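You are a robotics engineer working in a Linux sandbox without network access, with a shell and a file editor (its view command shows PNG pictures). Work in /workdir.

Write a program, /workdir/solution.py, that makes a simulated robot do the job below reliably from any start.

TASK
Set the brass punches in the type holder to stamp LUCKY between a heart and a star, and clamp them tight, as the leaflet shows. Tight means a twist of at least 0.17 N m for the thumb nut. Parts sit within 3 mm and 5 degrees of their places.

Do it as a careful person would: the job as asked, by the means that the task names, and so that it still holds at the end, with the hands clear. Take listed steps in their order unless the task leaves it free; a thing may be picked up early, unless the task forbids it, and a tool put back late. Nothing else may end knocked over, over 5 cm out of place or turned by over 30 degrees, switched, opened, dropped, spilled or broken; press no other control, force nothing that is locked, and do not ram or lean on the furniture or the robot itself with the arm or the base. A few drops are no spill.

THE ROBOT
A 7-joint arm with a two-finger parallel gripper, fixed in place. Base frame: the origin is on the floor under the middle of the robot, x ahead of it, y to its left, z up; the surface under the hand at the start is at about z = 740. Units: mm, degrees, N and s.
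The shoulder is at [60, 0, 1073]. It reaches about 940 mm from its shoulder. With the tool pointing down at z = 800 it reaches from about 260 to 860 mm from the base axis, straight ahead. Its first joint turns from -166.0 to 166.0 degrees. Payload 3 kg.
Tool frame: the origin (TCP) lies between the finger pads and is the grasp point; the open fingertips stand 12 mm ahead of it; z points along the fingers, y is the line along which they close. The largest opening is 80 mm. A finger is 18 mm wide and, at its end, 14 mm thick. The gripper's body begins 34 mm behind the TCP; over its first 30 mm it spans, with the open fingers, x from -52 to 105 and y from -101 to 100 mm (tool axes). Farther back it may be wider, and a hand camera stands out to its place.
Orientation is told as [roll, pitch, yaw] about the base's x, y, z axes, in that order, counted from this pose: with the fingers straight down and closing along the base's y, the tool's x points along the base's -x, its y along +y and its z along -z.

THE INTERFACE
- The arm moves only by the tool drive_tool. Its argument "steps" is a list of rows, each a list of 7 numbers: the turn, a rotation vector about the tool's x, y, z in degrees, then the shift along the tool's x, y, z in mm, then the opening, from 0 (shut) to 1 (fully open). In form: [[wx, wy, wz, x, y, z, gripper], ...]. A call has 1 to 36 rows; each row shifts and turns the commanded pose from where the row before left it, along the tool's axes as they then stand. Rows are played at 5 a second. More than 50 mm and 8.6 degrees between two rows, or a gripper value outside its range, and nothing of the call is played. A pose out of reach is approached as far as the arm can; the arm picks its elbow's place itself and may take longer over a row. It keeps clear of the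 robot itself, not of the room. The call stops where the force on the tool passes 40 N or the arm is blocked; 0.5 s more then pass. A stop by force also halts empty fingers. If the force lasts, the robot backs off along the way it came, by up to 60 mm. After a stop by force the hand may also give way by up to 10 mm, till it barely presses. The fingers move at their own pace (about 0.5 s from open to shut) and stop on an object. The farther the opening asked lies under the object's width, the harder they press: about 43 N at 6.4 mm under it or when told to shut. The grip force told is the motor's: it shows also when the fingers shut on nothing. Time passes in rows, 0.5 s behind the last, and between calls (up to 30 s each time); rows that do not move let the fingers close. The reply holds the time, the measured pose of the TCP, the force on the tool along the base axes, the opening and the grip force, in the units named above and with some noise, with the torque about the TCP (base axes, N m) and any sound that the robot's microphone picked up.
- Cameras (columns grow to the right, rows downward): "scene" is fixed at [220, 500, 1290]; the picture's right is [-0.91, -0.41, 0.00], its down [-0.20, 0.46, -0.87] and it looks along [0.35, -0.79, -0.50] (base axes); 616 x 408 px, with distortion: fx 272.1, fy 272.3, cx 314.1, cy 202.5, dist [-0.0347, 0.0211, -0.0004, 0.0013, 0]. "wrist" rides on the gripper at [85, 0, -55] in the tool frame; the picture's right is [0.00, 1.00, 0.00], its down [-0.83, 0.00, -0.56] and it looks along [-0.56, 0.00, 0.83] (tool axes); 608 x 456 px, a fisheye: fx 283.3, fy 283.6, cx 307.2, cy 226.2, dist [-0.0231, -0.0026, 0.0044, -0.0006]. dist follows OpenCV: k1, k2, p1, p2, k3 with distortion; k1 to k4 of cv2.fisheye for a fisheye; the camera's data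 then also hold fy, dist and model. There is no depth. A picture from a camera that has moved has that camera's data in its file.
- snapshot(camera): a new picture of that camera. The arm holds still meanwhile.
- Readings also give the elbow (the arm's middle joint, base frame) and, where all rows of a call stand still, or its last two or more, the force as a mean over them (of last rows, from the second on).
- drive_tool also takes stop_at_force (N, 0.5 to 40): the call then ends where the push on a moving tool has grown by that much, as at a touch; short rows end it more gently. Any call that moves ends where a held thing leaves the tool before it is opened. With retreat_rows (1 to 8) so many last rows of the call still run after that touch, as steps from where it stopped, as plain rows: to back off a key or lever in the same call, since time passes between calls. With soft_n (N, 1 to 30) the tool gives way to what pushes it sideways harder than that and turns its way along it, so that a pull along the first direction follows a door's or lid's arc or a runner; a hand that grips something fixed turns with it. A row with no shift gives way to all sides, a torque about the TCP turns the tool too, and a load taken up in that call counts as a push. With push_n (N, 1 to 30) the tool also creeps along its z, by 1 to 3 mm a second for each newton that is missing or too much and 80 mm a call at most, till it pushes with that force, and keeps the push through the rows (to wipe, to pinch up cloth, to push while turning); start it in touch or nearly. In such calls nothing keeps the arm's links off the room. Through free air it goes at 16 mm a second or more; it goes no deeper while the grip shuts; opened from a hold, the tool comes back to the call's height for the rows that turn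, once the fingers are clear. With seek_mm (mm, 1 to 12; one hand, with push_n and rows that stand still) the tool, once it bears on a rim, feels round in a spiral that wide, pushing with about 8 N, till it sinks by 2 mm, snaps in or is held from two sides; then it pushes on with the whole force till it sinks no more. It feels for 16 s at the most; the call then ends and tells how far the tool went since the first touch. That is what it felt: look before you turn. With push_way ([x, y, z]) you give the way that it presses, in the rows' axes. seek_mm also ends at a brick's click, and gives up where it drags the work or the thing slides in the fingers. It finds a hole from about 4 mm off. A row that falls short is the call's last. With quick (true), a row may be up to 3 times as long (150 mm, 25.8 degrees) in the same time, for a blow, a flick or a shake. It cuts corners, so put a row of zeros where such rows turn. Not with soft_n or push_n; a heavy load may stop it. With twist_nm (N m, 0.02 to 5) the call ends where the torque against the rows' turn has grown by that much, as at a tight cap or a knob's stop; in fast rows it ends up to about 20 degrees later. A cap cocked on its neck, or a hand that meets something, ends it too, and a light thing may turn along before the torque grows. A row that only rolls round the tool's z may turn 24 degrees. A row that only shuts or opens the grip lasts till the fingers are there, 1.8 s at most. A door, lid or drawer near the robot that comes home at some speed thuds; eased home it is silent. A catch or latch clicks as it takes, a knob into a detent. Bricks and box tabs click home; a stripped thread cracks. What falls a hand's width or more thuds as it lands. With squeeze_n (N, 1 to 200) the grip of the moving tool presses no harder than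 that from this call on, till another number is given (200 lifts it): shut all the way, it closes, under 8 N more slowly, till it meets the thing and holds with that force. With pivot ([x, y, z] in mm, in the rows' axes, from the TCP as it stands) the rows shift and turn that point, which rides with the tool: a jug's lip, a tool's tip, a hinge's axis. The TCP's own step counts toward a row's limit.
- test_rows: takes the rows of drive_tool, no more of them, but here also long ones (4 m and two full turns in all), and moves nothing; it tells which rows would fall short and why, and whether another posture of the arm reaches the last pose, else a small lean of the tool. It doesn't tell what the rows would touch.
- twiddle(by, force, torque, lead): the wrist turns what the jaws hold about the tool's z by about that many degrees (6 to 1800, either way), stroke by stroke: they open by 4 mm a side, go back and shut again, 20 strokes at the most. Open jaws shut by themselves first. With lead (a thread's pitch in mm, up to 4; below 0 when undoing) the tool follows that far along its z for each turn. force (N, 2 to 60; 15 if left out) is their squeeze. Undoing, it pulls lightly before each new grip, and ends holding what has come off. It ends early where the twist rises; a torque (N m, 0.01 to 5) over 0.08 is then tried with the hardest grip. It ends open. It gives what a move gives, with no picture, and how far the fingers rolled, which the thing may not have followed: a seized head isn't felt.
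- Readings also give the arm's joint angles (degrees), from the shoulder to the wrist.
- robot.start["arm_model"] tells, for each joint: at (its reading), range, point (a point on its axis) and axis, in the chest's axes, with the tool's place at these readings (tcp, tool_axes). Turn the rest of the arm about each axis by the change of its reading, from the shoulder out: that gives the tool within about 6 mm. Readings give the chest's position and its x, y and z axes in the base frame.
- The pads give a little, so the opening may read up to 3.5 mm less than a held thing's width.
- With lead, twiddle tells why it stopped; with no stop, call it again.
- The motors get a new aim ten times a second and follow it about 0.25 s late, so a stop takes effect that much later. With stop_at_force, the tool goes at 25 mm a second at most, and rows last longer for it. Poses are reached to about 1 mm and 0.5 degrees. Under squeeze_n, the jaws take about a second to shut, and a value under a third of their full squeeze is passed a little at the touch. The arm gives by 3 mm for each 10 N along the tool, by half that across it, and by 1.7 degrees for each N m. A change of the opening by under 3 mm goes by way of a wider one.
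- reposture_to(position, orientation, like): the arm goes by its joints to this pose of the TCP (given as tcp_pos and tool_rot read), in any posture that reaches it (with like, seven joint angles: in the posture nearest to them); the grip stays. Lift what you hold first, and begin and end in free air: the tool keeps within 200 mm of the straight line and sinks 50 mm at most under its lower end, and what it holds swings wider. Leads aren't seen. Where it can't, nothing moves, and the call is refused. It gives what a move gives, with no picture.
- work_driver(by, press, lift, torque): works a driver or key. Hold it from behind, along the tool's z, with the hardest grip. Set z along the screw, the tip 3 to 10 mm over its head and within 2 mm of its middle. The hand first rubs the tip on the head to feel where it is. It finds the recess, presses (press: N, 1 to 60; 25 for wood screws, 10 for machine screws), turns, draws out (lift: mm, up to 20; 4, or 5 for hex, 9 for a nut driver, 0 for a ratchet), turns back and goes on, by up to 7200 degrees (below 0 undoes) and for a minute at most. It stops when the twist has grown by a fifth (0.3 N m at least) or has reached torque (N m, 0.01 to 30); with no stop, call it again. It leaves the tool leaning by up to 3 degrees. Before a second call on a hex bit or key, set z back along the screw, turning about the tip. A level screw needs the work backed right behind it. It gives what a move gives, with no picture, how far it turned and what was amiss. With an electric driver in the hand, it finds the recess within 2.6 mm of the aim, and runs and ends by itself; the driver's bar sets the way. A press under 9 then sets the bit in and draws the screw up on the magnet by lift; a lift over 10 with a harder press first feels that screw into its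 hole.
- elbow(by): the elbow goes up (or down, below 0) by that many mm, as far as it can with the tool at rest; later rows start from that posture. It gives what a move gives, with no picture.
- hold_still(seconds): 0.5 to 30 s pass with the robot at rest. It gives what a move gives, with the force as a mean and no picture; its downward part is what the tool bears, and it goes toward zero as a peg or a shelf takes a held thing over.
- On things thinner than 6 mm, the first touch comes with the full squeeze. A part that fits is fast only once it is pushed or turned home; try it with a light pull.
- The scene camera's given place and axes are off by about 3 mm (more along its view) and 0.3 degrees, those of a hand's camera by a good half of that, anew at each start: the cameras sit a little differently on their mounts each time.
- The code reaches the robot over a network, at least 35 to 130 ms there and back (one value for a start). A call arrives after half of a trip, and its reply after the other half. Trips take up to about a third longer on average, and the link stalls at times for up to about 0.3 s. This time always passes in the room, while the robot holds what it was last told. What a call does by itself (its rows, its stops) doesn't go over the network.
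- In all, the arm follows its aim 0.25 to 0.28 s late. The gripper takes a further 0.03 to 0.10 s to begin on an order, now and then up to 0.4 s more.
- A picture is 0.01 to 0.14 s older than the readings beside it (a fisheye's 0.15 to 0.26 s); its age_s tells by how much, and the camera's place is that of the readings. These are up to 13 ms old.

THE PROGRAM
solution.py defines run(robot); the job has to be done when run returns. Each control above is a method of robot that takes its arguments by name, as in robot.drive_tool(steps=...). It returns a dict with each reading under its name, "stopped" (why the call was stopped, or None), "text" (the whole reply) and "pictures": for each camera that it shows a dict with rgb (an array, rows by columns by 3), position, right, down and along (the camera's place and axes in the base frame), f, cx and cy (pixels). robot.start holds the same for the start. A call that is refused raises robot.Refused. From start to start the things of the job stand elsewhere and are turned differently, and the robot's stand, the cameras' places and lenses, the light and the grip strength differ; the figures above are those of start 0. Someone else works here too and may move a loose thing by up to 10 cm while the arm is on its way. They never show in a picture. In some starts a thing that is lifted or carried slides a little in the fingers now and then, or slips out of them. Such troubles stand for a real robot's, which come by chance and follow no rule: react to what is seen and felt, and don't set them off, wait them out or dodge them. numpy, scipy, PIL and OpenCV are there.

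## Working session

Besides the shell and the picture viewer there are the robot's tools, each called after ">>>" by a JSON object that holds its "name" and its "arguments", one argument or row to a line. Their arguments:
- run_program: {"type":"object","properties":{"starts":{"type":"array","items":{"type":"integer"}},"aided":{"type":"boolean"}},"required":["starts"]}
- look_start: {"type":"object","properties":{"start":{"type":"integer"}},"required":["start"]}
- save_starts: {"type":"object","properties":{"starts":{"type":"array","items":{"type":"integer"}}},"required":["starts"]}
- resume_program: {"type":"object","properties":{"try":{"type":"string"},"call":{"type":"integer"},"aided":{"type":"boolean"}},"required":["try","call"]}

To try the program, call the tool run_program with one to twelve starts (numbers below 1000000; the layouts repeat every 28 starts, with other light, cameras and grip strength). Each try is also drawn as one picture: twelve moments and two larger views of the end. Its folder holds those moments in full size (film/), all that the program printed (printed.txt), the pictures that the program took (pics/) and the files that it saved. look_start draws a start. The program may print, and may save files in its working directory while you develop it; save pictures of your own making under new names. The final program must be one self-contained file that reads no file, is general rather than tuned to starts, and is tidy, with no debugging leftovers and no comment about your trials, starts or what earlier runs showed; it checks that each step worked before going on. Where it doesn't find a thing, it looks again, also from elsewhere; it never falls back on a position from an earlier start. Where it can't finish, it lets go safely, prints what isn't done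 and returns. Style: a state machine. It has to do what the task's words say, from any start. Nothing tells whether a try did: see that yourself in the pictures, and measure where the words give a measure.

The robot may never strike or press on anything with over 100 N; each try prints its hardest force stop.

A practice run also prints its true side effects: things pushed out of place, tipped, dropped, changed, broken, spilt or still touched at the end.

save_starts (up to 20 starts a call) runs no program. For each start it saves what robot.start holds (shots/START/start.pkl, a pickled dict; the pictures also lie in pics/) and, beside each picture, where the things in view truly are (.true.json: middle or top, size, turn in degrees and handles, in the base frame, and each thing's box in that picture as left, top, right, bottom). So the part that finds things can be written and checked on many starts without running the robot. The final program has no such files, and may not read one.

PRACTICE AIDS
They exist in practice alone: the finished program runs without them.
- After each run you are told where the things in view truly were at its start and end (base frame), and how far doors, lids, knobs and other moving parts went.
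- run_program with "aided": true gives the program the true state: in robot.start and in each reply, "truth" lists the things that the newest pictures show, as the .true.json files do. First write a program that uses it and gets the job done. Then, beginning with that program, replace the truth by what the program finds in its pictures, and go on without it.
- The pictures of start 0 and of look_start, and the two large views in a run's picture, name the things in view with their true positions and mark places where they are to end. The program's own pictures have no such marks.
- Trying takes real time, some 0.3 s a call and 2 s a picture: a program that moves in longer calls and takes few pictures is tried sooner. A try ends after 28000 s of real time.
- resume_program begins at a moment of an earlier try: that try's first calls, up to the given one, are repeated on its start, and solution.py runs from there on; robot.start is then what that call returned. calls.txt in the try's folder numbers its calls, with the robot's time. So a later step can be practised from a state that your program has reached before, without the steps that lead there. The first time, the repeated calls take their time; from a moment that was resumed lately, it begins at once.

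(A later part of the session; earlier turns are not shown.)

```bash
cd /workdir && sed -n 520,1000p solution.py
```

```text
    spread tells how far off the guess may be along and about its own axes.
    """
    spread = np.array(spread, float)
    free = np.diag(spread)[spread > 0]
    change = np.zeros(len(free))

    def moved(amounts):
        return guess @ pose(*amounts @ free)

    def misses(amounts, matches):
        frame = moved(amounts)
        return np.concatenate([m.misses(frame) for m in matches] + [amounts])

    for reach in reaches:
        matches = [EdgeMatch(view, model, moved(change), reach) for view in views]
        change = least_squares(misses, change, args=(matches,), loss="cauchy",
                               f_scale=reach / 4, max_nfev=15).x
    agree = np.concatenate([m.agrees(moved(change)) for m in matches])
    return moved(change), agree.sum() / max(len(agree), 15)


def best_guess(views, model, guesses):
    """Of poses that are turned alike, the one whose edges show most clearly."""
    middle, scores = guesses[len(guesses) // 2], 0
    for view in views:
        edges = shown_edges(view, model, middle)
        normals = edge_normals(view, edges, middle)[1]
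        pixels = view.project(np.array([carry(guess, edges.points) for guess in guesses]))
        high, low = view.sample(np.array([pixels + normals, pixels - normals]), edges.channel, 1.0)
        scores = scores + np.tanh((high - low) / 25).sum(1)
    return guesses[int(scores.argmax())]


def calibrate(views, holder):
    """The holder's pose and the camera's true seat on the wrist, from views all round."""
    def apply(values):
        for view in views:
            view.remount(pose(*values[4:]))
        return holder @ pose(*values[:3], yaw=values[3])

    def misses(values, matches):
        frame = apply(values)
        return np.concatenate([m.misses(frame) for m in matches] + [values[4:] * [0.3, 0.3, 0.3, 3, 3, 3]])

    shifted = [holder @ pose(x, y) for x, y in product(range(-12, 13), repeat=2)]
    frames = [best_guess([view], holder_edges, shifted) for view in views]
    values = np.zeros(10)
    for reach in (5, 4, 2, 1.5):
        matches = [EdgeMatch(view, holder_edges, frame, reach) for view, frame in zip(views, frames)]
        values = least_squares(misses, values, args=(matches,), loss="soft_l1", f_scale=0.3).x
        frames = [apply(values)] * len(views)
    return frames[0], pose(*values[4:]), min(m.agrees(frames[0]).mean() for m in matches)


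def reading_bias(views):
    """The level shift of the hand's readings that gives the camera one place on the hand."""
    terms = np.vstack([np.hstack([view.hand[:3, :3], np.eye(3, 2)]) for view in views])
    offsets = np.concatenate([view.given[:3, 3] - view.hand[:3, 3] for view in views])
    return np.append(np.linalg.lstsq(terms, offsets, rcond=None)[0][3:], 0.0)


# ---------------------------------------------------------------- finding things

GOOD_FIT, FAIR_FIT, POOR_FIT = 0.65, 0.5, 0.4


def level(frame, z):
    return pose(*frame[:2, 3], z, yaw=yaw_of(frame))


def holder_guesses(view, around, radius, step):
    """Places that look like a grey plate with a red stripe on a brown board."""
    plan = Plan(view, level(around, ROUGH_TABLE_Z + HOLDER_TOP), radius, radius, step)
    red = ramp(plan.redness - plan.yellowness, 0.08, 0.25)
    brown = ramp(plan.redness, 0.04, 0.09)
    plate, board = oblong(100, 22), oblong(116, 33)
    layers = [(red, 1.0, oblong(57, 3, at_y=-20)), (brown, 1.0, oblong(116, 33, without=plate)),
              (brown, -1.0, oblong(96, 15, at_y=3)), (brown, -0.5, oblong(130, 47, without=board))]
    return plan.match(layers, 140, np.arange(0, 360, 1.5 * step), 0.35, 120)


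def find_holder(view, around):
    for guess in holder_guesses(view, around, 300, 2)[:2]:
        found, fit = refine([view], holder_edges, raised(guess, -HOLDER_TOP), (9, 9, 9, 0, 0, 5), (8, 5, 3, 2))
        if fit > GOOD_FIT:
            return found
    return None


def find_leaflet(view, holder):
    """A frame on the leaflet's face whose z points out of the paper."""
    plan = Plan(view, holder @ pose(y=260, z=2), 330, 150, 1.5)
    light = np.log(plan.rgb.min(-1) + 10)
    steps = np.roll(light, -2, axis=0) - np.roll(light, 2, axis=0)
    usable = cv2.erode(plan.shown.astype(np.uint8), np.ones((7, 7))) > 0
    table = np.median(plan.grey[plan.shown & (carry(inverse(holder), plan.points)[..., 1] < 240)])
    paper = ramp(plan.rgb.min(-1) / table, 0.9, 1.3)
    rim = (ramp(steps, 0.1, 0.7) * cv2.blur(paper, (9, 13), anchor=(4, 0)) - 0.2) * usable
    layers = [(rim, 1.0, oblong(LEAFLET_HALF_WIDTH, 1.5))]
    for guess in plan.match(layers, LEAFLET_HALF_WIDTH + 2, np.arange(-12, 12.1, 0.5), 0.05, 200)[:1]:
        return guess @ pose(roll=90 - LEAFLET_LEAN)
    return None


@lru_cache(maxsize=None)
def glyph_kernels(angle, step):
    """The punch's face as a weight, and each glyph on it with mean 0 and spread 1."""
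    def turned(image):
        size = 2 * int(12 / step) + 1
        c, s = np.cos(np.radians(angle)), np.sin(np.radians(angle))
        linear = np.array([[c, s], [-s, c]]) * step * GLYPH_DOTS
        shift = GLYPH_HALF * GLYPH_DOTS - linear @ [size // 2, size // 2]
        return cv2.warpAffine(image, np.column_stack([linear, shift]), (size, size),
                              flags=cv2.INTER_LINEAR | cv2.WARP_INVERSE_MAP)

    ticks = np.linspace(-GLYPH_HALF, GLYPH_HALF, len(glyph_mask("star")))
    face = turned(oblong(7.0, 8.6)(*np.meshgrid(ticks, ticks)).astype(np.float32))
    face /= face.sum()
    kernels = []
    for glyph in GLYPHS:
        shape = turned(cv2.blur(glyph_mask(glyph).astype(np.float32), (31, 31)))
        shape -= (shape * face).sum()
        kernels.append(shape * face / np.sqrt((shape ** 2 * face).sum()))
    return face, kernels


def glyph_scores(plan, angles):
    """How well each glyph at each angle correlates with a plan, everywhere."""
    grey = cv2.GaussianBlur(plan.grey, (0, 0), 0.6)
    scores = np.empty((len(angles), len(GLYPHS)) + grey.shape, np.float16)
    for i, angle in enumerate(angles):
        face, kernels = glyph_kernels(angle, plan.step)
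        spread = np.sqrt(abs(cv2.filter2D(grey ** 2, -1, face) - cv2.filter2D(grey, -1, face) ** 2) + 50)
        scores[i] = [cv2.filter2D(grey, -1, kernel) / spread for kernel in kernels]
    return scores


def find_punches(view, around, radius, floor):
    """The upright punches near a place, by glyph: (pose, fit)."""
    plan = Plan(view, level(around, floor + GLYPH_Z - 0.5), radius, radius, 0.8)
    angles = range(0, 360, 8)
    scores = glyph_scores(plan, angles)
    whole = cv2.erode(plan.shown.astype(np.uint8), np.ones((19, 19)))
    found = {}
    for row, column in plan.peaks(scores.max((0, 1)).astype(float) * whole, 0.68, 13)[:14]:
        local = scores[..., max(row - 2, 0):row + 3, max(column - 2, 0):column + 3].max((2, 3)).astype(float)
        likely = (local == maximum_filter(local, (5, 1), mode="wrap")) & (local > local.max() - 0.1)
        readings = []
        for i, g in sorted(np.argwhere(likely), key=lambda cell: -local[tuple(cell)])[:6]:
            guess = pose(*plan.points[row, column, :2], floor, yaw=yaw_of(plan.frame) + angles[i])
            frame, fit = refine([view], punch_model(GLYPHS[g]), guess, (5, 5, 5, 0, 0, 10), (4, 3, 2))
            readings.append((fit + local[i, g], fit, GLYPHS[g], frame))
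        _, fit, glyph, frame = max(readings, key=lambda reading: reading[0])
        if fit > found.get(glyph, (None, GOOD_FIT))[1]:
            found[glyph] = frame, fit
    return found


def read_punch(views, at):
    """The glyph on a punch, and the punch's pose with that glyph upright."""
    readings, scores = list(product((0, 180), GLYPHS)), 0
    for view in views:
        plan = Plan(view, at @ pose(z=GLYPH_Z - 0.5), 14.4, 14.4, 0.8)
        scores = scores + glyph_scores(plan, (0, 180))[..., 16:-16, 16:-16].max((2, 3)) * plan.shown.mean() ** 2
    turn, glyph = readings[scores.argmax()]
    return glyph, at @ pose(yaw=turn)


def keeper_spots(view, around, radius, table):
    """Places that look like a blue frame."""
    plan = Plan(view, level(around, table + REST_TOP + KEEPER_HEIGHT), radius + 100, radius + 100, 2)
    blue = ramp(plan.blueness, 0.1, 0.2)
    plate = oblong(95, 16.5, without=oblong(57, 10))
    layers = [(blue, 1.0, plate), (blue, -1.0, oblong(107, 27, without=plate))]
    return [raised(spot, -KEEPER_HEIGHT) for spot in plan.match(layers, 112, range(0, 180, 3), 0.2, 100)[:2]]


def find_keepers(view, around, radius, table):
    fits = [refine([view], keeper_edges, spot, (9, 9, 9, 0, 0, 5), (9, 6, 3, 2))
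            for spot in keeper_spots(view, around, radius, table)]
    return [found for found, fit in fits if fit > GOOD_FIT]


def find_nuts(view, around, radius, table):
    plan = Plan(view, level(around, table + NUT_HEIGHT), radius, radius, 1)
    gold = ramp(plan.yellowness, 0.1, 0.18)
    light = np.log(plan.grey + 10) * plan.shown
    layers = [(gold, 1.0, ring(4, 11.5)), (gold, -1.0, ring(14, 19)),
              (light, 0.4, ring(4, 8)), (light, -0.4, ring(0, 2.5))]
    fits = [refine([view], nut_edges, raised(guess, -NUT_HEIGHT), (5, 5, 0, 0, 0, 0), (5, 3, 2))
            for guess in plan.match(layers, 20, [0], 0.7, 22)[:8]]
    return [found for found, fit in fits if fit > 0.6]


def is_upturned(view, at, fit):
    """Whether what was taken for an upright nut fits better with its collar up."""
    return refine([view], nut_edges, at @ pose(z=NUT_HEIGHT + NUT_COLLAR, roll=180), (3, 3, 3, 0, 0, 0))[1] > fit


def is_near(at, seat, part, slack=2.0):
    period = 180 if part == "keeper" else 360
    turn = 0 if part in NUTS else (yaw_of(at) - yaw_of(seat) + period / 2) % period - period / 2
    return distance(at, seat) < slack and max(abs(turn), tilt_of(at)) < 2 * slack


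def settled(view, at, heights):
    """A pose slid along the line of sight to the nearest height, if one picture can't tell the two apart."""
    sight, rise = at[:3, 3] - view.eye, min(np.subtract(heights, at[2, 3]), key=abs)
    return pose(*sight / sight[2] * rise) @ at if abs(rise) < 2.8 else at


def shows_seated(view, part, seat):
    model = glyph_model(part) if part in GLYPHS else model_of(part)
    at, fit = refine([view], model, seat, (2, 2, 0.2, 0, 0, 0 if part in NUTS else 3), (6, 4, 2))
    glyph, at = read_punch([view], at) if part in GLYPHS else (part, at)
    if at[2, 3] < seat[2, 3]:
        at = settled(view, at, [seat[2, 3]])
    return fit > GOOD_FIT and glyph == part and is_near(at, seat, part)


def shows_holder(view, holder):
    return refine([view], holder_edges, holder, (2, 2, 0, 0, 0, 1))[1] > POOR_FIT


def screened(view, points, known):
    """Whether the rays through the points meet a known (part, pose)."""
    met = np.zeros(points.shape[:-1], bool)
    for part, frame in known:
        met |= np.isfinite(entry_into(frame, [bounds_of(part, 3)], view.eye, points))
    return met


def brass_spots(view, around, radius, table, known):
    """Middles of whatever is brass-coloured, about as large as a punch or a nut, and not known."""
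    plan = Plan(view, level(around, table + 16), radius, radius, 2)
    brass = brassiness(plan.rgb)
    brass[brass > 0] *= ~screened(view, plan.points[brass > 0], known)
    spots = plan.match([(brass, 1.0, ring(0, 13)), (brass, -0.7, ring(20, 28))], 30, [0], 0.25, 28)
    return [level(spot, table + TRAY_FLOOR) for spot in spots]


def clutter(views, around, radius, table, known):
    """Points of coloured things that stand on the grey table, other than the known ones."""
    for_it, against = False, False
    for view in views:
        plan = Plan(view, level(around, table + REST_TOP), radius, radius, 2)
        coloured = (plan.redness > 0.07) | (plan.yellowness > 0.11) | (plan.blueness > 0.13)
        coloured = cv2.medianBlur(coloured.astype(np.uint8), 3) > 0
        open_to_view = plan.shown & ~screened(view, plan.points, known)
        for_it, against = for_it | open_to_view & coloured, against | open_to_view & ~coloured
    return plan.points[for_it & ~against]


# ---------------------------------------------------------------- finding what has fallen

def space_over(spot, radius, table):
    ticks = np.arange(-radius, radius + 1, 2.0)
    return np.stack(np.meshgrid(spot[0, 3] + ticks, spot[1, 3] + ticks, table + np.arange(-10, 56, 2.0)), -1)


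def keeper_guesses(views, spot, table):
    """Poses along the main axis of the space that all views show as blue."""
    points, votes = space_over(spot, 120, table), 0
    for view in views:
        pixels = view.project(points)
        blue = view.sample(pixels, BLUE) > 0.45 * view.sample(pixels, GREY) + 5
        votes = votes + np.where(blue, 1, -9) * view.shows(points)
    solid = points[votes >= 2]
    if len(solid) < 100:
        return []
    along = np.linalg.eigh(np.cov(solid.T))[1][:, 2]
    frame = pose(*solid.mean(0), pitch=-elevation(along), yaw=bearing(along))
    shifts = list(product(range(-12, 13, 3), range(-6, 7, 2), range(-12, 13, 2)))
    return [best_guess(views, keeper_edges, [frame @ pose(*shift, roll, pitch) for shift in shifts])
            for roll, pitch in product(range(-60, 61, 15), (-3, 0, 3))]


def brass_contrast(views, model, frame, shifts=np.zeros((1, 3))):
    """For each shift of a pose, how much more brass shows just inside its outline than just outside."""
    contrasts = []
    for view in views:
        edges = model(carry(inverse(frame), view.eye))
        edges = select(edges, edges.channel == YELLOW)
        rims = carry(frame, [edges.points + edges.sides, edges.points - 2 * edges.sides])
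        inner, outer = view.sample(view.project(rims[:, None] + shifts[:, None]), BRASS)
        contrasts.append((inner - outer).mean(1))
    return np.mean(contrasts, axis=0)


def tumbled_guesses(views, part, model, spot, table, known):
    """The likeliest poses of a punch or nut, any way up, where all views show brass."""
    points = space_over(spot, 36, table)
    solid = np.prod([view.sample(view.project(points), BRASS) for view in views], axis=0)
    for other, frame in known:
        local, (low, high) = carry(inverse(frame), points), bounds_of(other, 3)
        solid[((local > low - [0, 0, 20]) & (local < high)).all(-1)] = 0
    score = gaussian_filter(solid, 3.5, mode="constant") - np.linalg.norm(points[..., :2] - spot[:2, 3], axis=-1) / 100
    middle = points[np.unravel_index(score.argmax(), score.shape)]
    shifts = np.array(list(product((-2.5, 0, 2.5), (-2.5, 0, 2.5), (-5, -2.5, 0, 2.5, 5))))
    guesses = []
    for tilt in np.arange(0, 181, 22.5):
        spins = 1 if part in NUTS else max(1, round(8 * np.sin(np.radians(tilt))))
        for spin, yaw in product(np.arange(spins) * 180 / spins, range(0, 360, 15)):
            frame = pose(*middle, pitch=tilt, yaw=yaw) @ pose(z=-9, yaw=spin)
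            scores = brass_contrast(views, model, frame, shifts)
            guesses.append((scores.max(), pose(*shifts[scores.argmax()]) @ frame))
    return [frame for _, frame in sorted(guesses, key=lambda guess: -guess[0])[:30]]


def find_anyhow(views, part, spot, table, known):
    """The pose and fit of a part of this kind near a spot, however it lies, from views all round."""
    model = punch_model() if part in GLYPHS else model_of(part)
    guesses = (keeper_guesses(views, spot, table) if part == "keeper"
               else tumbled_guesses(views, part, model, spot, table, known))
    fits = [refine(views, model, guess, (6, 6, 6, 15, 15, 0 if part in NUTS else 15), (7, 4, 3, 2))
            for guess in guesses + [spot]]
    return max(fits, key=lambda fit: fit[1])

# ---------------------------------------------------------------- moving the hand

class Trouble(Exception):
    """A step did not go as planned."""


class Arm:
    """Moves the hand to poses in the base frame and keeps the newest readings."""

    def __init__(self, robot):
        start = robot.start
        self.robot = robot
        self.mount = np.eye(4)     # the camera's true seat, from its given one
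        self.bias = np.zeros(3)    # what brings the readings in line with the camera's places
        self.table, self.holder, self.leaflet, self.view = ROUGH_TABLE_Z, None, None, None
        self.shoulder = np.array(start["arm_model"]["point"][0]) @ start["chest axes"] + start["chest position"]
        self.note(start)
        self.opening, self.corners = FULL_OPENING, HAND_CORNERS

    def note(self, reply):
        self.reading, self.width = reply, reply["width"]
        self.hand = self.aim = pose(*self.bias + reply["tcp_pos"], *reply["tool_rot"])
        return reply["stopped"]

    def azimuth(self, frame):
        return bearing(frame[:3, 3] - self.shoulder)

    def twist(self, hand=None):
        """How far a hand (by default the real one) is turned against the arm's own direction."""
        hand, near = (self.hand, -self.reading["joint angles"][-1]) if hand is None else (hand, np.mean(TWIST_RANGE))
        return near + wrap(yaw_of(hand) - self.azimuth(hand) - near)

    def leaflet_gap(self, hand):
        if self.leaflet is None:
            return np.inf
        along, _, ahead = carry(inverse(self.leaflet) @ hand, self.corners).T
        return np.maximum(ahead, abs(along) - LEAFLET_HALF_WIDTH - 15).min()

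    def can_take(self, hand, gap=4.0):
        """Whether a pose is within the joints' reach and clear of the leaflet."""
        flange, up = carry(hand, [0, 0, WRIST_ABOVE]) - self.shoulder, hand[:3, 2]
        wrist = np.linalg.norm(flange - WRIST_INWARD * unit(flange - (flange @ up) * up))
        return (250 < wrist < WRIST_REACH and up[:2] @ unit(hand[:2, 3] - self.shoulder[:2]) > -0.5
                and TWIST_RANGE[0] < self.twist(hand) < TWIST_RANGE[1] and self.leaflet_gap(hand) > gap)

    def path(self, start, goal, step, turn=7.5):
        """Poses on the straight way to the goal; the wrist turns the way round that it can."""
        spin = self.twist(goal) + self.azimuth(goal) - self.twist() - self.azimuth(start)
        swing = Rotation.from_matrix((goal @ inverse(start @ pose(yaw=spin)))[:3, :3]).as_rotvec(degrees=True)
        shift = goal[:3, 3] - start[:3, 3]
        count = int(max(np.linalg.norm(shift) / step, (abs(spin) + np.linalg.norm(swing)) / turn)) + 1
        poses = []
        for share in np.arange(1, count + 1) / count:
            frame = pose(*share * shift) @ start @ pose(yaw=share * spin)
            frame[:3, :3] = Rotation.from_rotvec(share * swing, degrees=True).as_matrix() @ frame[:3, :3]
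            poses.append(frame)
        return poses

    def play(self, start, poses, **options):
        """Drives through the poses, and tells why it stopped short if it did."""
        tools = [frame @ TOOL_DOWN for frame in [start] + poses]
        steps = [inverse(before) @ after for before, after in zip(tools, tools[1:])]
        rows = np.array([[*Rotation.from_matrix(step[:3, :3]).as_rotvec(degrees=True), *step[:3, 3],
                          self.opening / FULL_OPENING] for step in steps])
        for first in range(0, len(rows), 36):
            stopped = self.note(self.robot.drive_tool(steps=rows[first:first + 36].tolist(), **options))
            if self.opening == 0 and self.width < EMPTY_WIDTH:
                raise Trouble("the fingers are empty")
            if stopped:
                return stopped
        if "soft_n" not in options and "push_n" not in options and distance(self.hand, poses[-1]) < 6:
            self.aim = poses[-1]
        return None

    def move(self, goal, step=30.0):
        """Goes through free air, bowing away from the leaflet on the way."""
        poses = self.path(self.aim, goal, step)
        if self.leaflet is not None:
            poses = [pose(*np.clip(12 - self.leaflet_gap(frame), 0, 12 * min(i + 1, len(poses) - 1 - i))
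                          * self.leaflet[:3, 2]) @ frame for i, frame in enumerate(poses)]
        stopped = self.play(self.aim, poses)
        if stopped or distance(self.hand, goal) > 15:
            raise Trouble(stopped or "the hand fell short")

    def rise(self):
        missing = self.table + TRAVEL_HEIGHT - self.aim[2, 3]
        if missing > 3:
            heights = np.linspace(0, missing, int(missing / 10) + 2)[1:]
            stopped = self.play(self.aim, [raised(self.aim, height) for height in heights])
            if stopped:
                raise Trouble(stopped)

    def travel(self, goal):
        """Goes up, and across to the goal or to a safe height above it."""
        self.rise()
        self.move(raised(goal, max(0.0, self.table + TRAVEL_HEIGHT - goal[2, 3])))

    def glide(self, goal, step=4.0, touch=8.0, give=10.0):
        """Goes a short way exactly and softly; tells whether it met something."""
        return bool(self.play(self.hand, self.path(self.hand, goal, step), soft_n=give, stop_at_force=touch))

    def press(self, force):
        self.play(self.hand, [self.hand] * 3, push_n=force)

    def grip(self, opening):
        self.opening = opening
        self.play(self.aim, [self.aim] * 4, squeeze_n=SQUEEZE)

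    def wring(self, degrees, torque):
        """Shuts the open fingers and turns them clockwise; tells whether the twist rose to the torque."""
        self.opening = 0
        poses = [self.aim] * 6 + [self.aim @ pose(yaw=-angle) for angle in range(3, degrees + 1, 3)]
        return "torque" in (self.play(self.aim, poses, twist_nm=torque, squeeze_n=SQUEEZE) or "")

    def look(self):
        self.play(self.aim, [self.aim])
        picture = self.robot.snapshot(camera="wrist")["pictures"]["wrist"]
        self.view = View(picture, self.hand, self.width, self.mount, self.holder)
        return self.view

    def look_at(self, spot, height, twist=None, ahead=-20.0):
        """A picture of a spot from above, if possible with the hand so turned and the spot so far ahead of it."""
        twist = self.twist() if twist is None else twist
        choices = []
        for turn, pitch, shift in product(range(0, 360, 20), (0, 15), (-80, -40, 0, 40, 80)):
            hand = pose(*spot[:2, 3], self.table + height, yaw=self.azimuth(spot) + twist + turn)
            hand = hand @ pose(-ahead - shift, pitch=pitch)
            if ahead + shift + 3 * pitch <= 60 and self.can_take(hand, 15):
                choices.append((abs(self.twist(hand) - twist) + abs(shift) + 2 * pitch, hand))
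        if not choices:
            raise Trouble("there is no pose from which to look")
        if self.opening:
            self.opening = FULL_OPENING
        self.travel(min(choices, key=lambda choice: choice[0])[1])
        return self.look()


# ---------------------------------------------------------------- grasps

# hand: the hand's pose in the part's frame; width: what the fingers will hold.
Grasp = namedtuple("Grasp", "hand width cost")


def leaning(tips, turn, roll, pitch):
    """A hand with the middle between its fingertips at a given point."""
    return pose(*tips, roll, pitch, turn) @ pose(z=FINGERTIP)


def dip(angle, lever):
    return lever * abs(np.sin(np.radians(angle)))


def punch_grasps():
    """By the head, with no finger standing out on the star's side; else by the flanks, to be regripped."""
    for turn, roll, pitch, aside in product((0, 90, 180, 270), (0, -4, 4, -8, 8), range(-10, 30, 5), (0, 2.5)):
        height = SHOULDER_Z + 0.7 + dip(pitch, FINGER_HALF_WIDTH) + dip(roll, FOOT_LENGTH / 2)
        cost = abs(pitch) / 10 + abs(roll) / 3 + aside / 3
        if turn % 180:
            yield Grasp(leaning((0, aside, height), turn, roll, pitch), PUNCH_WIDTH, cost + 5)
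        else:
            x = 2 + aside + dip(max(0, pitch if turn else -pitch), FACE_Z - SHOULDER_Z)
            yield Grasp(leaning((x, 0, height), turn, roll, pitch), HEAD_LENGTH, cost)
```

>>> {"name": "run_program", "arguments": {
  "starts": [100,101,102,103,104,105,106,107,108,109,110,111]
}}

```text
start 100: the program ran to its end; ended at 884 s after 380 calls; force stops 0; side effects: none; picture: runs/031_start100/film.png
truly, at the start (base frame, mm): star punch middle [400.0, 706.0, 756.0], turned -53.0 degrees; letter y punch middle [485.0, 632.0, 756.0], turned 47.0 degrees; letter k punch middle [325.0, 705.0, 756.0], turned -47.0 degrees; letter c punch middle [505.0, 594.0, 756.0], turned -137.0 degrees; letter u punch middle [429.0, 593.0, 756.0], turned 43.0 degrees; letter l punch middle [365.0, 743.0, 756.0], turned 133.0 degrees; heart punch middle [394.0, 630.0, 756.0], turned -43.0 degrees; keeper plate middle [607.0, 452.0, 754.0], turned -55.0 degrees; thumb nut middle [565.0, 279.0, 747.0], turned -33.0 degrees; thumb nut middle [555.0, 204.0, 747.0], turned -13.0 degrees; type holder middle [445.0, 431.0, 756.0], turned -45.0 degrees; letter j punch middle [464.0, 556.0, 756.0], turned -52.0 degrees; letter v punch middle [359.0, 668.0, 756.0], turned 133.0 degrees
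truly, at the end (base frame, mm): star punch middle [411.0, 466.0, 760.0], turned -45.0 degrees; letter y punch middle [422.0, 454.0, 760.0], turned -45.0 degrees; letter k punch middle [434.0, 443.0, 760.0], turned -45.0 degrees; letter c punch middle [445.0, 432.0, 760.0], turned -45.0 degrees; letter u punch middle [457.0, 420.0, 760.0], turned -45.0 degrees; letter l punch middle [468.0, 409.0, 760.0], turned -45.0 degrees; heart punch middle [479.0, 398.0, 760.0], turned -45.0 degrees; keeper plate middle [445.0, 432.0, 762.0], turned -45.0 degrees; thumb nut middle [502.0, 375.0, 772.0], turned -61.0 degrees; thumb nut middle [389.0, 488.0, 772.0], turned 143.0 degrees; type holder middle [445.0, 432.0, 756.0], turned -45.0 degrees; letter j punch middle [464.0, 556.0, 756.0], turned -52.0 degrees; keeper rest middle [607.0, 452.0, 746.0], turned -55.0 degrees; leaflet middle [691.0, 643.0, 873.0], turned -43.0 degrees; letter t punch middle [435.0, 669.0, 756.0], turned 43.0 degrees; type tray middle [415.0, 650.0, 745.0], turned -47.0 degrees
right nut, pick: the fingers are empty
The row is set and both nuts are tight.

start 101: the program ran to its end; ended at 816 s after 351 calls; force stops 0; side effects: none; picture: runs/031_start101/film.png
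truly, at the start (base frame, mm): star punch middle [751.0, 133.0, 756.0], turned -97.0 degrees; letter y punch middle [750.0, 31.0, 756.0], turned 92.0 degrees; letter k punch middle [696.0, 185.0, 756.0], turned -91.0 degrees; letter c punch middle [750.0, -20.0, 756.0], turned 179.0 degrees; letter u punch middle [708.0, 15.0, 756.0], turned -117.0 degrees; letter l punch middle [752.0, 184.0, 756.0], turned 89.0 degrees; heart punch middle [706.0, 86.0, 756.0], turned 133.0 degrees; keeper plate middle [675.0, -269.0, 754.0], turned -77.0 degrees; thumb nut middle [485.0, -51.0, 747.0], turned -71.0 degrees; thumb nut middle [516.0, -274.0, 747.0], turned 84.0 degrees; red snap stone middle [695.0, 490.0, 752.0], turned -90.0 degrees; purple snap stone middle [695.0, 540.0, 752.0], turned -90.0 degrees
truly, at the end (base frame, mm): star punch middle [570.0, 38.0, 760.0], turned -90.0 degrees; letter y punch middle [570.0, 22.0, 760.0], turned -90.0 degrees; letter k punch middle [569.0, 6.0, 760.0], turned -90.0 degrees; letter c punch middle [569.0, -10.0, 760.0], turned -90.0 degrees; letter u punch middle [569.0, -26.0, 760.0], turned -90.0 degrees; letter l punch middle [569.0, -42.0, 760.0], turned -90.0 degrees; heart punch middle [570.0, -58.0, 760.0], turned -90.0 degrees; keeper plate middle [569.0, -10.0, 762.0], turned -90.0 degrees; thumb nut middle [570.0, -90.0, 772.0], turned 37.0 degrees; thumb nut middle [570.0, 70.0, 772.0], turned -113.0 degrees; type holder middle [570.0, -10.0, 756.0], turned -90.0 degrees; letter j punch middle [694.0, -19.0, 756.0], turned -96.0 degrees; type tray middle [723.0, 82.0, 745.0], turned -91.0 degrees; letter t punch middle [751.0, 82.0, 756.0], turned -1.0 degrees; letter v punch middle [695.0, 134.0, 756.0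], turned 89.0 degrees; keeper rest middle [675.0, -269.0, 746.0], turned -77.0 degrees
L, approach: it doesn't lie as it seemed to
The row is set and both nuts are tight.

start 102: the program ran to its end; ended at 754 s after 328 calls; force stops 0; side effects: none; picture: runs/031_start102/film.png
truly, at the start (base frame, mm): star punch middle [482.0, 643.0, 756.0], turned -47.0 degrees; letter y punch middle [559.0, 577.0, 756.0], turned 142.0 degrees; letter k punch middle [419.0, 630.0, 756.0], turned 161.0 degrees; letter c punch middle [598.0, 544.0, 756.0], turned -131.0 degrees; letter u punch middle [523.0, 534.0, 756.0], turned 49.0 degrees; letter l punch middle [443.0, 676.0, 756.0], turned 139.0 degrees; heart punch middle [484.0, 567.0, 756.0], turned -37.0 degrees; keeper plate middle [733.0, 374.0, 754.0], turned -44.0 degrees; thumb nut middle [659.0, 489.0, 747.0], turned -162.0 degrees; thumb nut middle [547.0, 295.0, 747.0], turned -88.0 degrees; type holder middle [445.0, 431.0, 756.0], turned -45.0 degrees
truly, at the end (base frame, mm): star punch middle [412.0, 466.0, 760.0], turned -45.0 degrees; letter y punch middle [423.0, 454.0, 760.0], turned -45.0 degrees; letter k punch middle [434.0, 443.0, 760.0], turned -45.0 degrees; letter c punch middle [445.0, 431.0, 760.0], turned -45.0 degrees; letter u punch middle [457.0, 420.0, 760.0], turned -45.0 degrees; letter l punch middle [468.0, 409.0, 760.0], turned -45.0 degrees; heart punch middle [480.0, 397.0, 760.0], turned -45.0 degrees; keeper plate middle [446.0, 431.0, 762.0], turned -45.0 degrees; thumb nut middle [389.0, 488.0, 772.0], turned -13.0 degrees; thumb nut middle [502.0, 374.0, 772.0], turned 38.0 degrees; type holder middle [446.0, 431.0, 756.0], turned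 -45.0 degrees; letter j punch middle [562.0, 501.0, 756.0], turned -46.0 degrees; type tray middle [502.0, 589.0, 745.0], turned -41.0 degrees; letter v punch middle [445.0, 601.0, 756.0], turned 139.0 degrees; letter t punch middle [521.0, 610.0, 756.0], turned 49.0 degrees; leaflet middle [679.0, 696.0, 873.0], turned -45.0 degrees
The row is set and both nuts are tight.

start 103: the program ran to its end; ended at 790 s after 336 calls; force stops 0; side effects: none; picture: runs/031_start103/film.png
truly, at the start (base frame, mm): star punch middle [761.0, 333.0, 756.0], turned -99.0 degrees; letter y punch middle [757.0, 231.0, 756.0], turned 90.0 degrees; letter k punch middle [708.0, 386.0, 756.0], turned -93.0 degrees; letter c punch middle [755.0, 180.0, 756.0], turned 177.0 degrees; letter u punch middle [701.0, 233.0, 756.0], turned -3.0 degrees; letter l punch middle [764.0, 384.0, 756.0], turned 87.0 degrees; heart punch middle [703.0, 284.0, 756.0], turned -89.0 degrees; keeper plate middle [765.0, -56.0, 754.0], turned -87.0 degrees; thumb nut middle [475.0, -56.0, 747.0], turned -47.0 degrees; thumb nut middle [533.0, -139.0, 747.0], turned 74.0 degrees; type holder middle [570.0, 140.0, 756.0], turned -90.0 degrees; letter j punch middle [699.0, 183.0, 756.0], turned -98.0 degrees; letter v punch middle [705.0, 335.0, 756.0], turned 87.0 degrees; type tray middle [731.0, 283.0, 745.0], turned -93.0 degrees; letter t punch middle [759.0, 282.0, 756.0], turned -3.0 degrees
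truly, at the end (base frame, mm): star punch middle [570.0, 188.0, 760.0], turned -90.0 degrees; letter y punch middle [570.0, 172.0, 760.0], turned -90.0 degrees; letter k punch middle [570.0, 156.0, 760.0], turned -90.0 degrees; letter c punch middle [570.0, 140.0, 760.0], turned -90.0 degrees; letter u punch middle [570.0, 124.0, 760.0], turned -90.0 degrees; letter l punch middle [570.0, 108.0, 760.0], turned -90.0 degrees; heart punch middle [569.0, 92.0, 760.0], turned -90.0 degrees; keeper plate middle [570.0, 140.0, 762.0], turned -90.0 degrees; thumb nut middle [570.0, 220.0, 772.0], turned 127.0 degrees; thumb nut middle [570.0, 60.0, 772.0], turned -127.0 degrees; type holder middle [570.0, 140.0, 756.0], turned -90.0 degrees; letter j punch middle [699.0, 183.0, 756.0], turned -98.0 degrees; type tray middle [731.0, 283.0, 745.0], turned -93.0 degrees; letter t punch middle [759.0, 282.0, 756.0], turned -3.0 degrees; keeper rest middle [765.0, -56.0, 746.0], turned -87.0 degrees; letter v punch middle [705.0, 335.0, 756.0], turned 87.0 degrees
The row is set and both nuts are tight.

start 104: the program ran to its end; ended at 747 s after 331 calls; force stops 0; side effects: none; picture: runs/031_start104/film.png
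truly, at the start (base frame, mm): star punch middle [405.0, 702.0, 756.0], turned -54.0 degrees; letter y punch middle [452.0, 622.0, 756.0], turned -135.0 degrees; letter k punch middle [329.0, 703.0, 756.0], turned -48.0 degrees; letter c punch middle [502.0, 571.0, 756.0], turned -159.0 degrees; letter u punch middle [431.0, 588.0, 756.0], turned 42.0 degrees; letter l punch middle [370.0, 728.0, 756.0], turned -170.0 degrees; heart punch middle [383.0, 629.0, 756.0], turned 36.0 degrees; keeper plate middle [623.0, 490.0, 754.0], turned -43.0 degrees; thumb nut middle [578.0, 368.0, 747.0], turned -169.0 degrees; thumb nut middle [492.0, 378.0, 747.0], turned 16.0 degrees; keeper rest middle [623.0, 490.0, 746.0], turned -43.0 degrees; type holder middle [375.0, 502.0, 756.0], turned -45.0 degrees; letter j punch middle [465.0, 550.0, 756.0], turned -53.0 degrees
truly, at the end (base frame, mm): star punch middle [341.0, 536.0, 760.0], turned -45.0 degrees; letter y punch middle [352.0, 525.0, 760.0], turned -45.0 degrees; letter k punch middle [363.0, 513.0, 760.0], turned -45.0 degrees; letter c punch middle [375.0, 502.0, 760.0], turned -45.0 degrees; letter u punch middle [386.0, 491.0, 760.0], turned -45.0 degrees; letter l punch middle [398.0, 479.0, 760.0], turned -45.0 degrees; heart punch middle [409.0, 467.0, 760.0], turned -45.0 degrees; keeper plate middle [375.0, 501.0, 762.0], turned -45.0 degrees; thumb nut middle [319.0, 559.0, 772.0], turned 0.0 degrees; thumb nut middle [431.0, 445.0, 772.0], turned 153.0 degrees; letter j punch middle [465.0, 550.0, 756.0], turned -53.0 degrees; type holder middle [375.0, 502.0, 756.0], turned -45.0 degrees; letter t punch middle [439.0, 664.0, 756.0], turned 42.0 degrees; type tray middle [418.0, 645.0, 745.0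], turned -48.0 degrees; letter v punch middle [363.0, 664.0, 756.0], turned 132.0 degrees; keeper rest middle [623.0, 490.0, 746.0], turned -43.0 degrees
The row is set and both nuts are tight.

start 105: the program ran to its end; ended at 770 s after 335 calls; force stops 0; side effects: none; picture: runs/031_start105/film.png
truly, at the start (base frame, mm): star punch middle [439.0, 681.0, 756.0], turned -50.0 degrees; letter y punch middle [512.0, 610.0, 756.0], turned 139.0 degrees; letter k punch middle [364.0, 677.0, 756.0], turned -44.0 degrees; letter c punch middle [549.0, 590.0, 756.0], turned 6.0 degrees; letter u punch middle [462.0, 557.0, 756.0], turned 61.0 degrees; letter l punch middle [403.0, 717.0, 756.0], turned 136.0 degrees; heart punch middle [437.0, 606.0, 756.0], turned -40.0 degrees; keeper plate middle [703.0, 393.0, 754.0], turned -42.0 degrees; thumb nut middle [557.0, 355.0, 747.0], turned -51.0 degrees; thumb nut middle [630.0, 529.0, 747.0], turned -83.0 degrees; keeper rest middle [703.0, 393.0, 746.0], turned -42.0 degrees; type holder middle [410.0, 467.0, 756.0], turned -45.0 degrees; letter j punch middle [510.0, 534.0, 756.0], turned -49.0 degrees
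truly, at the end (base frame, mm): star punch middle [376.0, 501.0, 760.0], turned -45.0 degrees; letter y punch middle [387.0, 489.0, 760.0], turned -45.0 degrees; letter k punch middle [399.0, 478.0, 760.0], turned -45.0 degrees; letter c punch middle [410.0, 467.0, 760.0], turned -45.0 degrees; letter u punch middle [421.0, 455.0, 760.0], turned -45.0 degrees; letter l punch middle [433.0, 444.0, 760.0], turned -45.0 degrees; heart punch middle [444.0, 432.0, 760.0], turned -45.0 degrees; keeper plate middle [411.0, 466.0, 762.0], turned -45.0 degrees; thumb nut middle [467.0, 409.0, 772.0], turned 81.0 degrees; thumb nut middle [354.0, 523.0, 772.0], turned 68.0 degrees; letter j punch middle [510.0, 534.0, 756.0], turned -49.0 degrees; type holder middle [410.0, 466.0, 756.0], turned -45.0 degrees; type tray middle [456.0, 626.0, 745.0], turned -44.0 degrees; letter t punch middle [476.0, 646.0, 756.0], turned 46.0 degrees; letter v punch middle [400.0, 641.0, 756.0], turned 136.0 degrees; leaflet middle [693.0, 668.0, 873.0], turned -43.0 degrees
The row is set and both nuts are tight.

start 106: the program ran to its end; ended at 862 s after 387 calls; force stops 0; side effects: none; picture: runs/031_start106/film.png
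truly, at the start (base frame, mm): star punch middle [725.0, 304.0, 756.0], turned 118.0 degrees; letter y punch middle [745.0, 186.0, 756.0], turned 103.0 degrees; letter k punch middle [654.0, 341.0, 756.0], turned -21.0 degrees; letter c punch middle [753.0, 136.0, 756.0], turned -170.0 degrees; letter u punch middle [690.0, 177.0, 756.0], turned 10.0 degrees; letter l punch middle [719.0, 337.0, 756.0], turned 100.0 degrees; heart punch middle [681.0, 227.0, 756.0], turned -76.0 degrees; keeper plate middle [768.0, -89.0, 754.0], turned -83.0 degrees; thumb nut middle [650.0, -76.0, 747.0], turned -90.0 degrees; thumb nut middle [595.0, -130.0, 747.0], turned 81.0 degrees
truly, at the end (base frame, mm): star punch middle [570.0, 139.0, 760.0], turned -90.0 degrees; letter y punch middle [570.0, 123.0, 760.0], turned -90.0 degrees; letter k punch middle [570.0, 107.0, 760.0], turned -90.0 degrees; letter c punch middle [570.0, 91.0, 760.0], turned -90.0 degrees; letter u punch middle [570.0, 74.0, 760.0], turned -90.0 degrees; letter l punch middle [569.0, 58.0, 760.0], turned -90.0 degrees; heart punch middle [570.0, 42.0, 760.0], turned -90.0 degrees; keeper plate middle [570.0, 90.0, 762.0], turned -91.0 degrees; thumb nut middle [570.0, 10.0, 772.0], turned 44.0 degrees; thumb nut middle [570.0, 170.0, 772.0], turned -113.0 degrees; type holder middle [570.0, 90.0, 756.0], turned -90.0 degrees; letter j punch middle [698.0, 127.0, 756.0], turned -85.0 degrees; type tray middle [709.0, 232.0, 745.0], turned -80.0 degrees; letter t punch middle [736.0, 237.0, 756.0], turned 10.0 degrees; letter v punch middle [672.0, 278.0, 756.0], turned 100.0 degrees; keeper rest middle [768.0, -89.0, 746.0], turned -83.0 degrees
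K, approach: it doesn't lie as it seemed to
The row is set and both nuts are tight.

start 107: the program ran to its end; ended at 906 s after 405 calls; force stops 0; side effects: none; picture: runs/031_start107/film.png
truly, at the start (base frame, mm): star punch middle [724.0, 222.0, 756.0], turned -83.0 degrees; letter y punch middle [760.0, 122.0, 756.0], turned -23.0 degrees; letter k punch middle [658.0, 260.0, 756.0], turned -77.0 degrees; letter c punch middle [757.0, 73.0, 756.0], turned -167.0 degrees; letter u punch middle [691.0, 110.0, 756.0], turned 13.0 degrees; letter l punch middle [713.0, 272.0, 756.0], turned 103.0 degrees; heart punch middle [665.0, 168.0, 756.0], turned -170.0 degrees; keeper plate middle [733.0, -152.0, 754.0], turned -89.0 degrees; thumb nut middle [676.0, -30.0, 747.0], turned 85.0 degrees; thumb nut middle [636.0, -96.0, 747.0], turned -138.0 degrees; type holder middle [570.0, 90.0, 756.0], turned -90.0 degrees; letter v punch middle [669.0, 210.0, 756.0], turned 103.0 degrees; letter j punch middle [703.0, 61.0, 756.0], turned -82.0 degrees; type tray middle [708.0, 166.0, 745.0], turned -77.0 degrees; letter t punch middle [735.0, 173.0, 756.0], turned 13.0 degrees; keeper rest middle [733.0, -152.0, 746.0], turned -89.0 degrees
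truly, at the end (base frame, mm): star punch middle [570.0, 138.0, 760.0], turned -90.0 degrees; letter y punch middle [570.0, 122.0, 760.0], turned -90.0 degrees; letter k punch middle [570.0, 106.0, 760.0], turned -90.0 degrees; letter c punch middle [570.0, 90.0, 760.0], turned -90.0 degrees; letter u punch middle [570.0, 74.0, 760.0], turned -90.0 degrees; letter l punch middle [569.0, 58.0, 760.0], turned -90.0 degrees; heart punch middle [569.0, 41.0, 760.0], turned -90.0 degrees; keeper plate middle [570.0, 89.0, 762.0], turned -90.0 degrees; thumb nut middle [570.0, 170.0, 772.0], turned -115.0 degrees; thumb nut middle [570.0, 10.0, 772.0], turned 4.0 degrees; type holder middle [570.0, 90.0, 756.0], turned -90.0 degrees; letter j punch middle [703.0, 59.0, 756.0], turned -80.0 degrees; letter v punch middle [669.0, 210.0, 756.0], turned 103.0 degrees; type tray middle [708.0, 166.0, 745.0], turned -77.0 degrees; letter t punch middle [735.0, 173.0, 756.0], turned 13.0 degrees; leaflet middle [919.0, 90.0, 873.0], turned -90.0 degrees
C, set_punch: the fingers are empty
The row is set and both nuts are tight.

start 108: the program ran to its end; ended at 819 s after 352 calls; force stops 0; side effects: none; picture: runs/031_start108/film.png
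truly, at the start (base frame, mm): star punch middle [689.0, -353.0, 756.0], turned 180.0 degrees; letter y punch middle [627.0, -441.0, 756.0], turned 149.0 degrees; letter k punch middle [677.0, -290.0, 756.0], turned -134.0 degrees; letter c punch middle [575.0, -476.0, 756.0], turned 136.0 degrees; letter u punch middle [570.0, -400.0, 756.0], turned -44.0 degrees; letter l punch middle [717.0, -330.0, 756.0], turned 46.0 degrees; heart punch middle [606.0, -364.0, 756.0], turned -130.0 degrees; keeper plate middle [427.0, -608.0, 754.0], turned -139.0 degrees; thumb nut middle [333.0, -504.0, 747.0], turned -111.0 degrees; thumb nut middle [379.0, -549.0, 747.0], turned -19.0 degrees; type holder middle [467.0, -340.0, 756.0], turned -135.0 degrees
truly, at the end (base frame, mm): star punch middle [501.0, -305.0, 760.0], turned -135.0 degrees; letter y punch middle [490.0, -317.0, 760.0], turned -135.0 degrees; letter k punch middle [479.0, -328.0, 760.0], turned -135.0 degrees; letter c punch middle [467.0, -339.0, 760.0], turned -135.0 degrees; letter u punch middle [456.0, -350.0, 760.0], turned -135.0 degrees; letter l punch middle [444.0, -362.0, 760.0], turned -135.0 degrees; heart punch middle [433.0, -373.0, 760.0], turned -135.0 degrees; keeper plate middle [467.0, -339.0, 762.0], turned -135.0 degrees; thumb nut middle [410.0, -396.0, 772.0], turned 25.0 degrees; thumb nut middle [524.0, -283.0, 772.0], turned 141.0 degrees; letter j punch middle [535.0, -437.0, 756.0], turned -139.0 degrees; type holder middle [467.0, -339.0, 756.0], turned -135.0 degrees; type tray middle [626.0, -383.0, 745.0], turned -134.0 degrees; letter t punch middle [646.0, -403.0, 756.0], turned -44.0 degrees; letter v punch middle [642.0, -327.0, 756.0], turned 46.0 degrees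; keeper rest middle [427.0, -608.0, 746.0], turned -139.0 degrees
C, approach: it doesn't lie as it seemed to
The row is set and both nuts are tight.

start 109: the program ran to its end; ended at 768 s after 331 calls; force stops 0; side effects: none; picture: runs/031_start109/film.png
truly, at the start (base frame, mm): star punch middle [724.0, 189.0, 756.0], turned 107.0 degrees; letter y punch middle [732.0, 78.0, 756.0], turned 99.0 degrees; letter k punch middle [653.0, 232.0, 756.0], turned -80.0 degrees; letter c punch middle [737.0, 27.0, 756.0], turned -174.0 degrees; letter u punch middle [673.0, 82.0, 756.0], turned 109.0 degrees; letter l punch middle [717.0, 230.0, 756.0], turned 96.0 degrees; heart punch middle [671.0, 123.0, 756.0], turned -80.0 degrees; keeper plate middle [729.0, -183.0, 754.0], turned -93.0 degrees; thumb nut middle [649.0, -86.0, 747.0], turned -56.0 degrees; thumb nut middle [668.0, -253.0, 747.0], turned -92.0 degrees; letter v punch middle [666.0, 174.0, 756.0], turned 96.0 degrees; type holder middle [570.0, 40.0, 756.0], turned -90.0 degrees; type tray middle [699.0, 126.0, 745.0], turned -84.0 degrees; letter t punch middle [727.0, 129.0, 756.0], turned 6.0 degrees; letter j punch middle [681.0, 22.0, 756.0], turned -89.0 degrees; leaflet middle [908.0, 114.0, 873.0], turned -86.0 degrees
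truly, at the end (base frame, mm): star punch middle [570.0, 89.0, 760.0], turned -90.0 degrees; letter y punch middle [570.0, 73.0, 760.0], turned -90.0 degrees; letter k punch middle [570.0, 57.0, 760.0], turned -90.0 degrees; letter c punch middle [570.0, 41.0, 760.0], turned -90.0 degrees; letter u punch middle [570.0, 25.0, 760.0], turned -90.0 degrees; letter l punch middle [570.0, 8.0, 760.0], turned -90.0 degrees; heart punch middle [570.0, -8.0, 760.0], turned -90.0 degrees; keeper plate middle [570.0, 40.0, 762.0], turned -90.0 degrees; thumb nut middle [570.0, -40.0, 772.0], turned 56.0 degrees; thumb nut middle [570.0, 120.0, 772.0], turned 68.0 degrees; letter j punch middle [681.0, 22.0, 756.0], turned -89.0 degrees; type holder middle [570.0, 40.0, 756.0], turned -90.0 degrees; type tray middle [699.0, 126.0, 745.0], turned -84.0 degrees; letter t punch middle [727.0, 129.0, 756.0], turned 6.0 degrees; letter v punch middle [666.0, 174.0, 756.0], turned 96.0 degrees; keeper rest middle [729.0, -183.0, 746.0], turned -93.0 degrees
The row is set and both nuts are tight.

start 110: the program ran to its end; ended at 768 s after 335 calls; force stops 0; side effects: none; picture: runs/031_start110/film.png
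truly, at the start (base frame, mm): star punch middle [731.0, 260.0, 756.0], turned -121.0 degrees; letter y punch middle [745.0, 145.0, 756.0], turned 95.0 degrees; letter k punch middle [685.0, 296.0, 756.0], turned -88.0 degrees; letter c punch middle [732.0, 110.0, 756.0], turned -62.0 degrees; letter u punch middle [689.0, 143.0, 756.0], turned 2.0 degrees; letter l punch middle [741.0, 298.0, 756.0], turned 92.0 degrees; heart punch middle [688.0, 194.0, 756.0], turned -84.0 degrees; keeper plate middle [736.0, -123.0, 754.0], turned -76.0 degrees; thumb nut middle [652.0, -61.0, 747.0], turned 26.0 degrees; thumb nut middle [649.0, -111.0, 747.0], turned 66.0 degrees; type holder middle [570.0, 90.0, 756.0], turned -90.0 degrees; letter j punch middle [691.0, 92.0, 756.0], turned -93.0 degrees; letter v punch middle [686.0, 245.0, 756.0], turned 92.0 degrees
truly, at the end (base frame, mm): star punch middle [570.0, 138.0, 760.0], turned -90.0 degrees; letter y punch middle [570.0, 122.0, 760.0], turned -90.0 degrees; letter k punch middle [570.0, 106.0, 760.0], turned -90.0 degrees; letter c punch middle [570.0, 90.0, 760.0], turned -90.0 degrees; letter u punch middle [570.0, 74.0, 760.0], turned -90.0 degrees; letter l punch middle [570.0, 58.0, 760.0], turned -90.0 degrees; heart punch middle [570.0, 42.0, 760.0], turned -90.0 degrees; keeper plate middle [570.0, 89.0, 762.0], turned -90.0 degrees; thumb nut middle [570.0, 10.0, 772.0], turned 161.0 degrees; thumb nut middle [570.0, 170.0, 772.0], turned -117.0 degrees; type holder middle [570.0, 90.0, 756.0], turned -90.0 degrees; letter j punch middle [691.0, 92.0, 756.0], turned -93.0 degrees; type tray middle [716.0, 195.0, 745.0], turned -88.0 degrees; letter t punch middle [744.0, 196.0, 756.0], turned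 2.0 degrees; letter v punch middle [686.0, 245.0, 756.0], turned 92.0 degrees; keeper rest middle [736.0, -123.0, 746.0], turned -76.0 degrees
The row is set and both nuts are tight.

start 111: the program ran to its end; ended at 789 s after 335 calls; force stops 0; side effects: none; picture: runs/031_start111/film.png
truly, at the start (base frame, mm): star punch middle [762.0, 218.0, 756.0], turned 78.0 degrees; letter y punch middle [750.0, 127.0, 756.0], turned 93.0 degrees; letter k punch middle [694.0, 280.0, 756.0], turned -90.0 degrees; letter c punch middle [751.0, 76.0, 756.0], turned -180.0 degrees; letter u punch middle [694.0, 127.0, 756.0], turned 0.0 degrees; letter l punch middle [750.0, 280.0, 756.0], turned 90.0 degrees; heart punch middle [694.0, 178.0, 756.0], turned -86.0 degrees; keeper plate middle [714.0, -208.0, 754.0], turned -78.0 degrees; thumb nut middle [534.0, -152.0, 747.0], turned 73.0 degrees; thumb nut middle [731.0, -68.0, 747.0], turned 84.0 degrees; type holder middle [570.0, 40.0, 756.0], turned -90.0 degrees; letter v punch middle [694.0, 229.0, 756.0], turned 90.0 degrees; letter j punch middle [695.0, 76.0, 756.0], turned -95.0 degrees; type tray middle [722.0, 178.0, 745.0], turned -90.0 degrees; letter t punch middle [750.0, 178.0, 756.0], turned 0.0 degrees
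truly, at the end (base frame, mm): star punch middle [570.0, 89.0, 760.0], turned -90.0 degrees; letter y punch middle [570.0, 73.0, 760.0], turned -90.0 degrees; letter k punch middle [570.0, 57.0, 760.0], turned -90.0 degrees; letter c punch middle [569.0, 41.0, 760.0], turned -90.0 degrees; letter u punch middle [570.0, 24.0, 760.0], turned -90.0 degrees; letter l punch middle [570.0, 8.0, 760.0], turned -90.0 degrees; heart punch middle [569.0, -8.0, 760.0], turned -90.0 degrees; keeper plate middle [570.0, 40.0, 762.0], turned -90.0 degrees; thumb nut middle [570.0, -40.0, 772.0], turned -151.0 degrees; thumb nut middle [569.0, 120.0, 772.0], turned -116.0 degrees; type holder middle [570.0, 40.0, 756.0], turned -90.0 degrees; letter j punch middle [695.0, 76.0, 756.0], turned -95.0 degrees; type tray middle [722.0, 178.0, 745.0], turned -90.0 degrees; letter t punch middle [750.0, 178.0, 756.0], turned 0.0 degrees; letter v punch middle [694.0, 229.0, 756.0], turned 90.0 degrees; leaflet middle [919.0, 40.0, 873.0], turned -90.0 degrees
The row is set and both nuts are tight.
```

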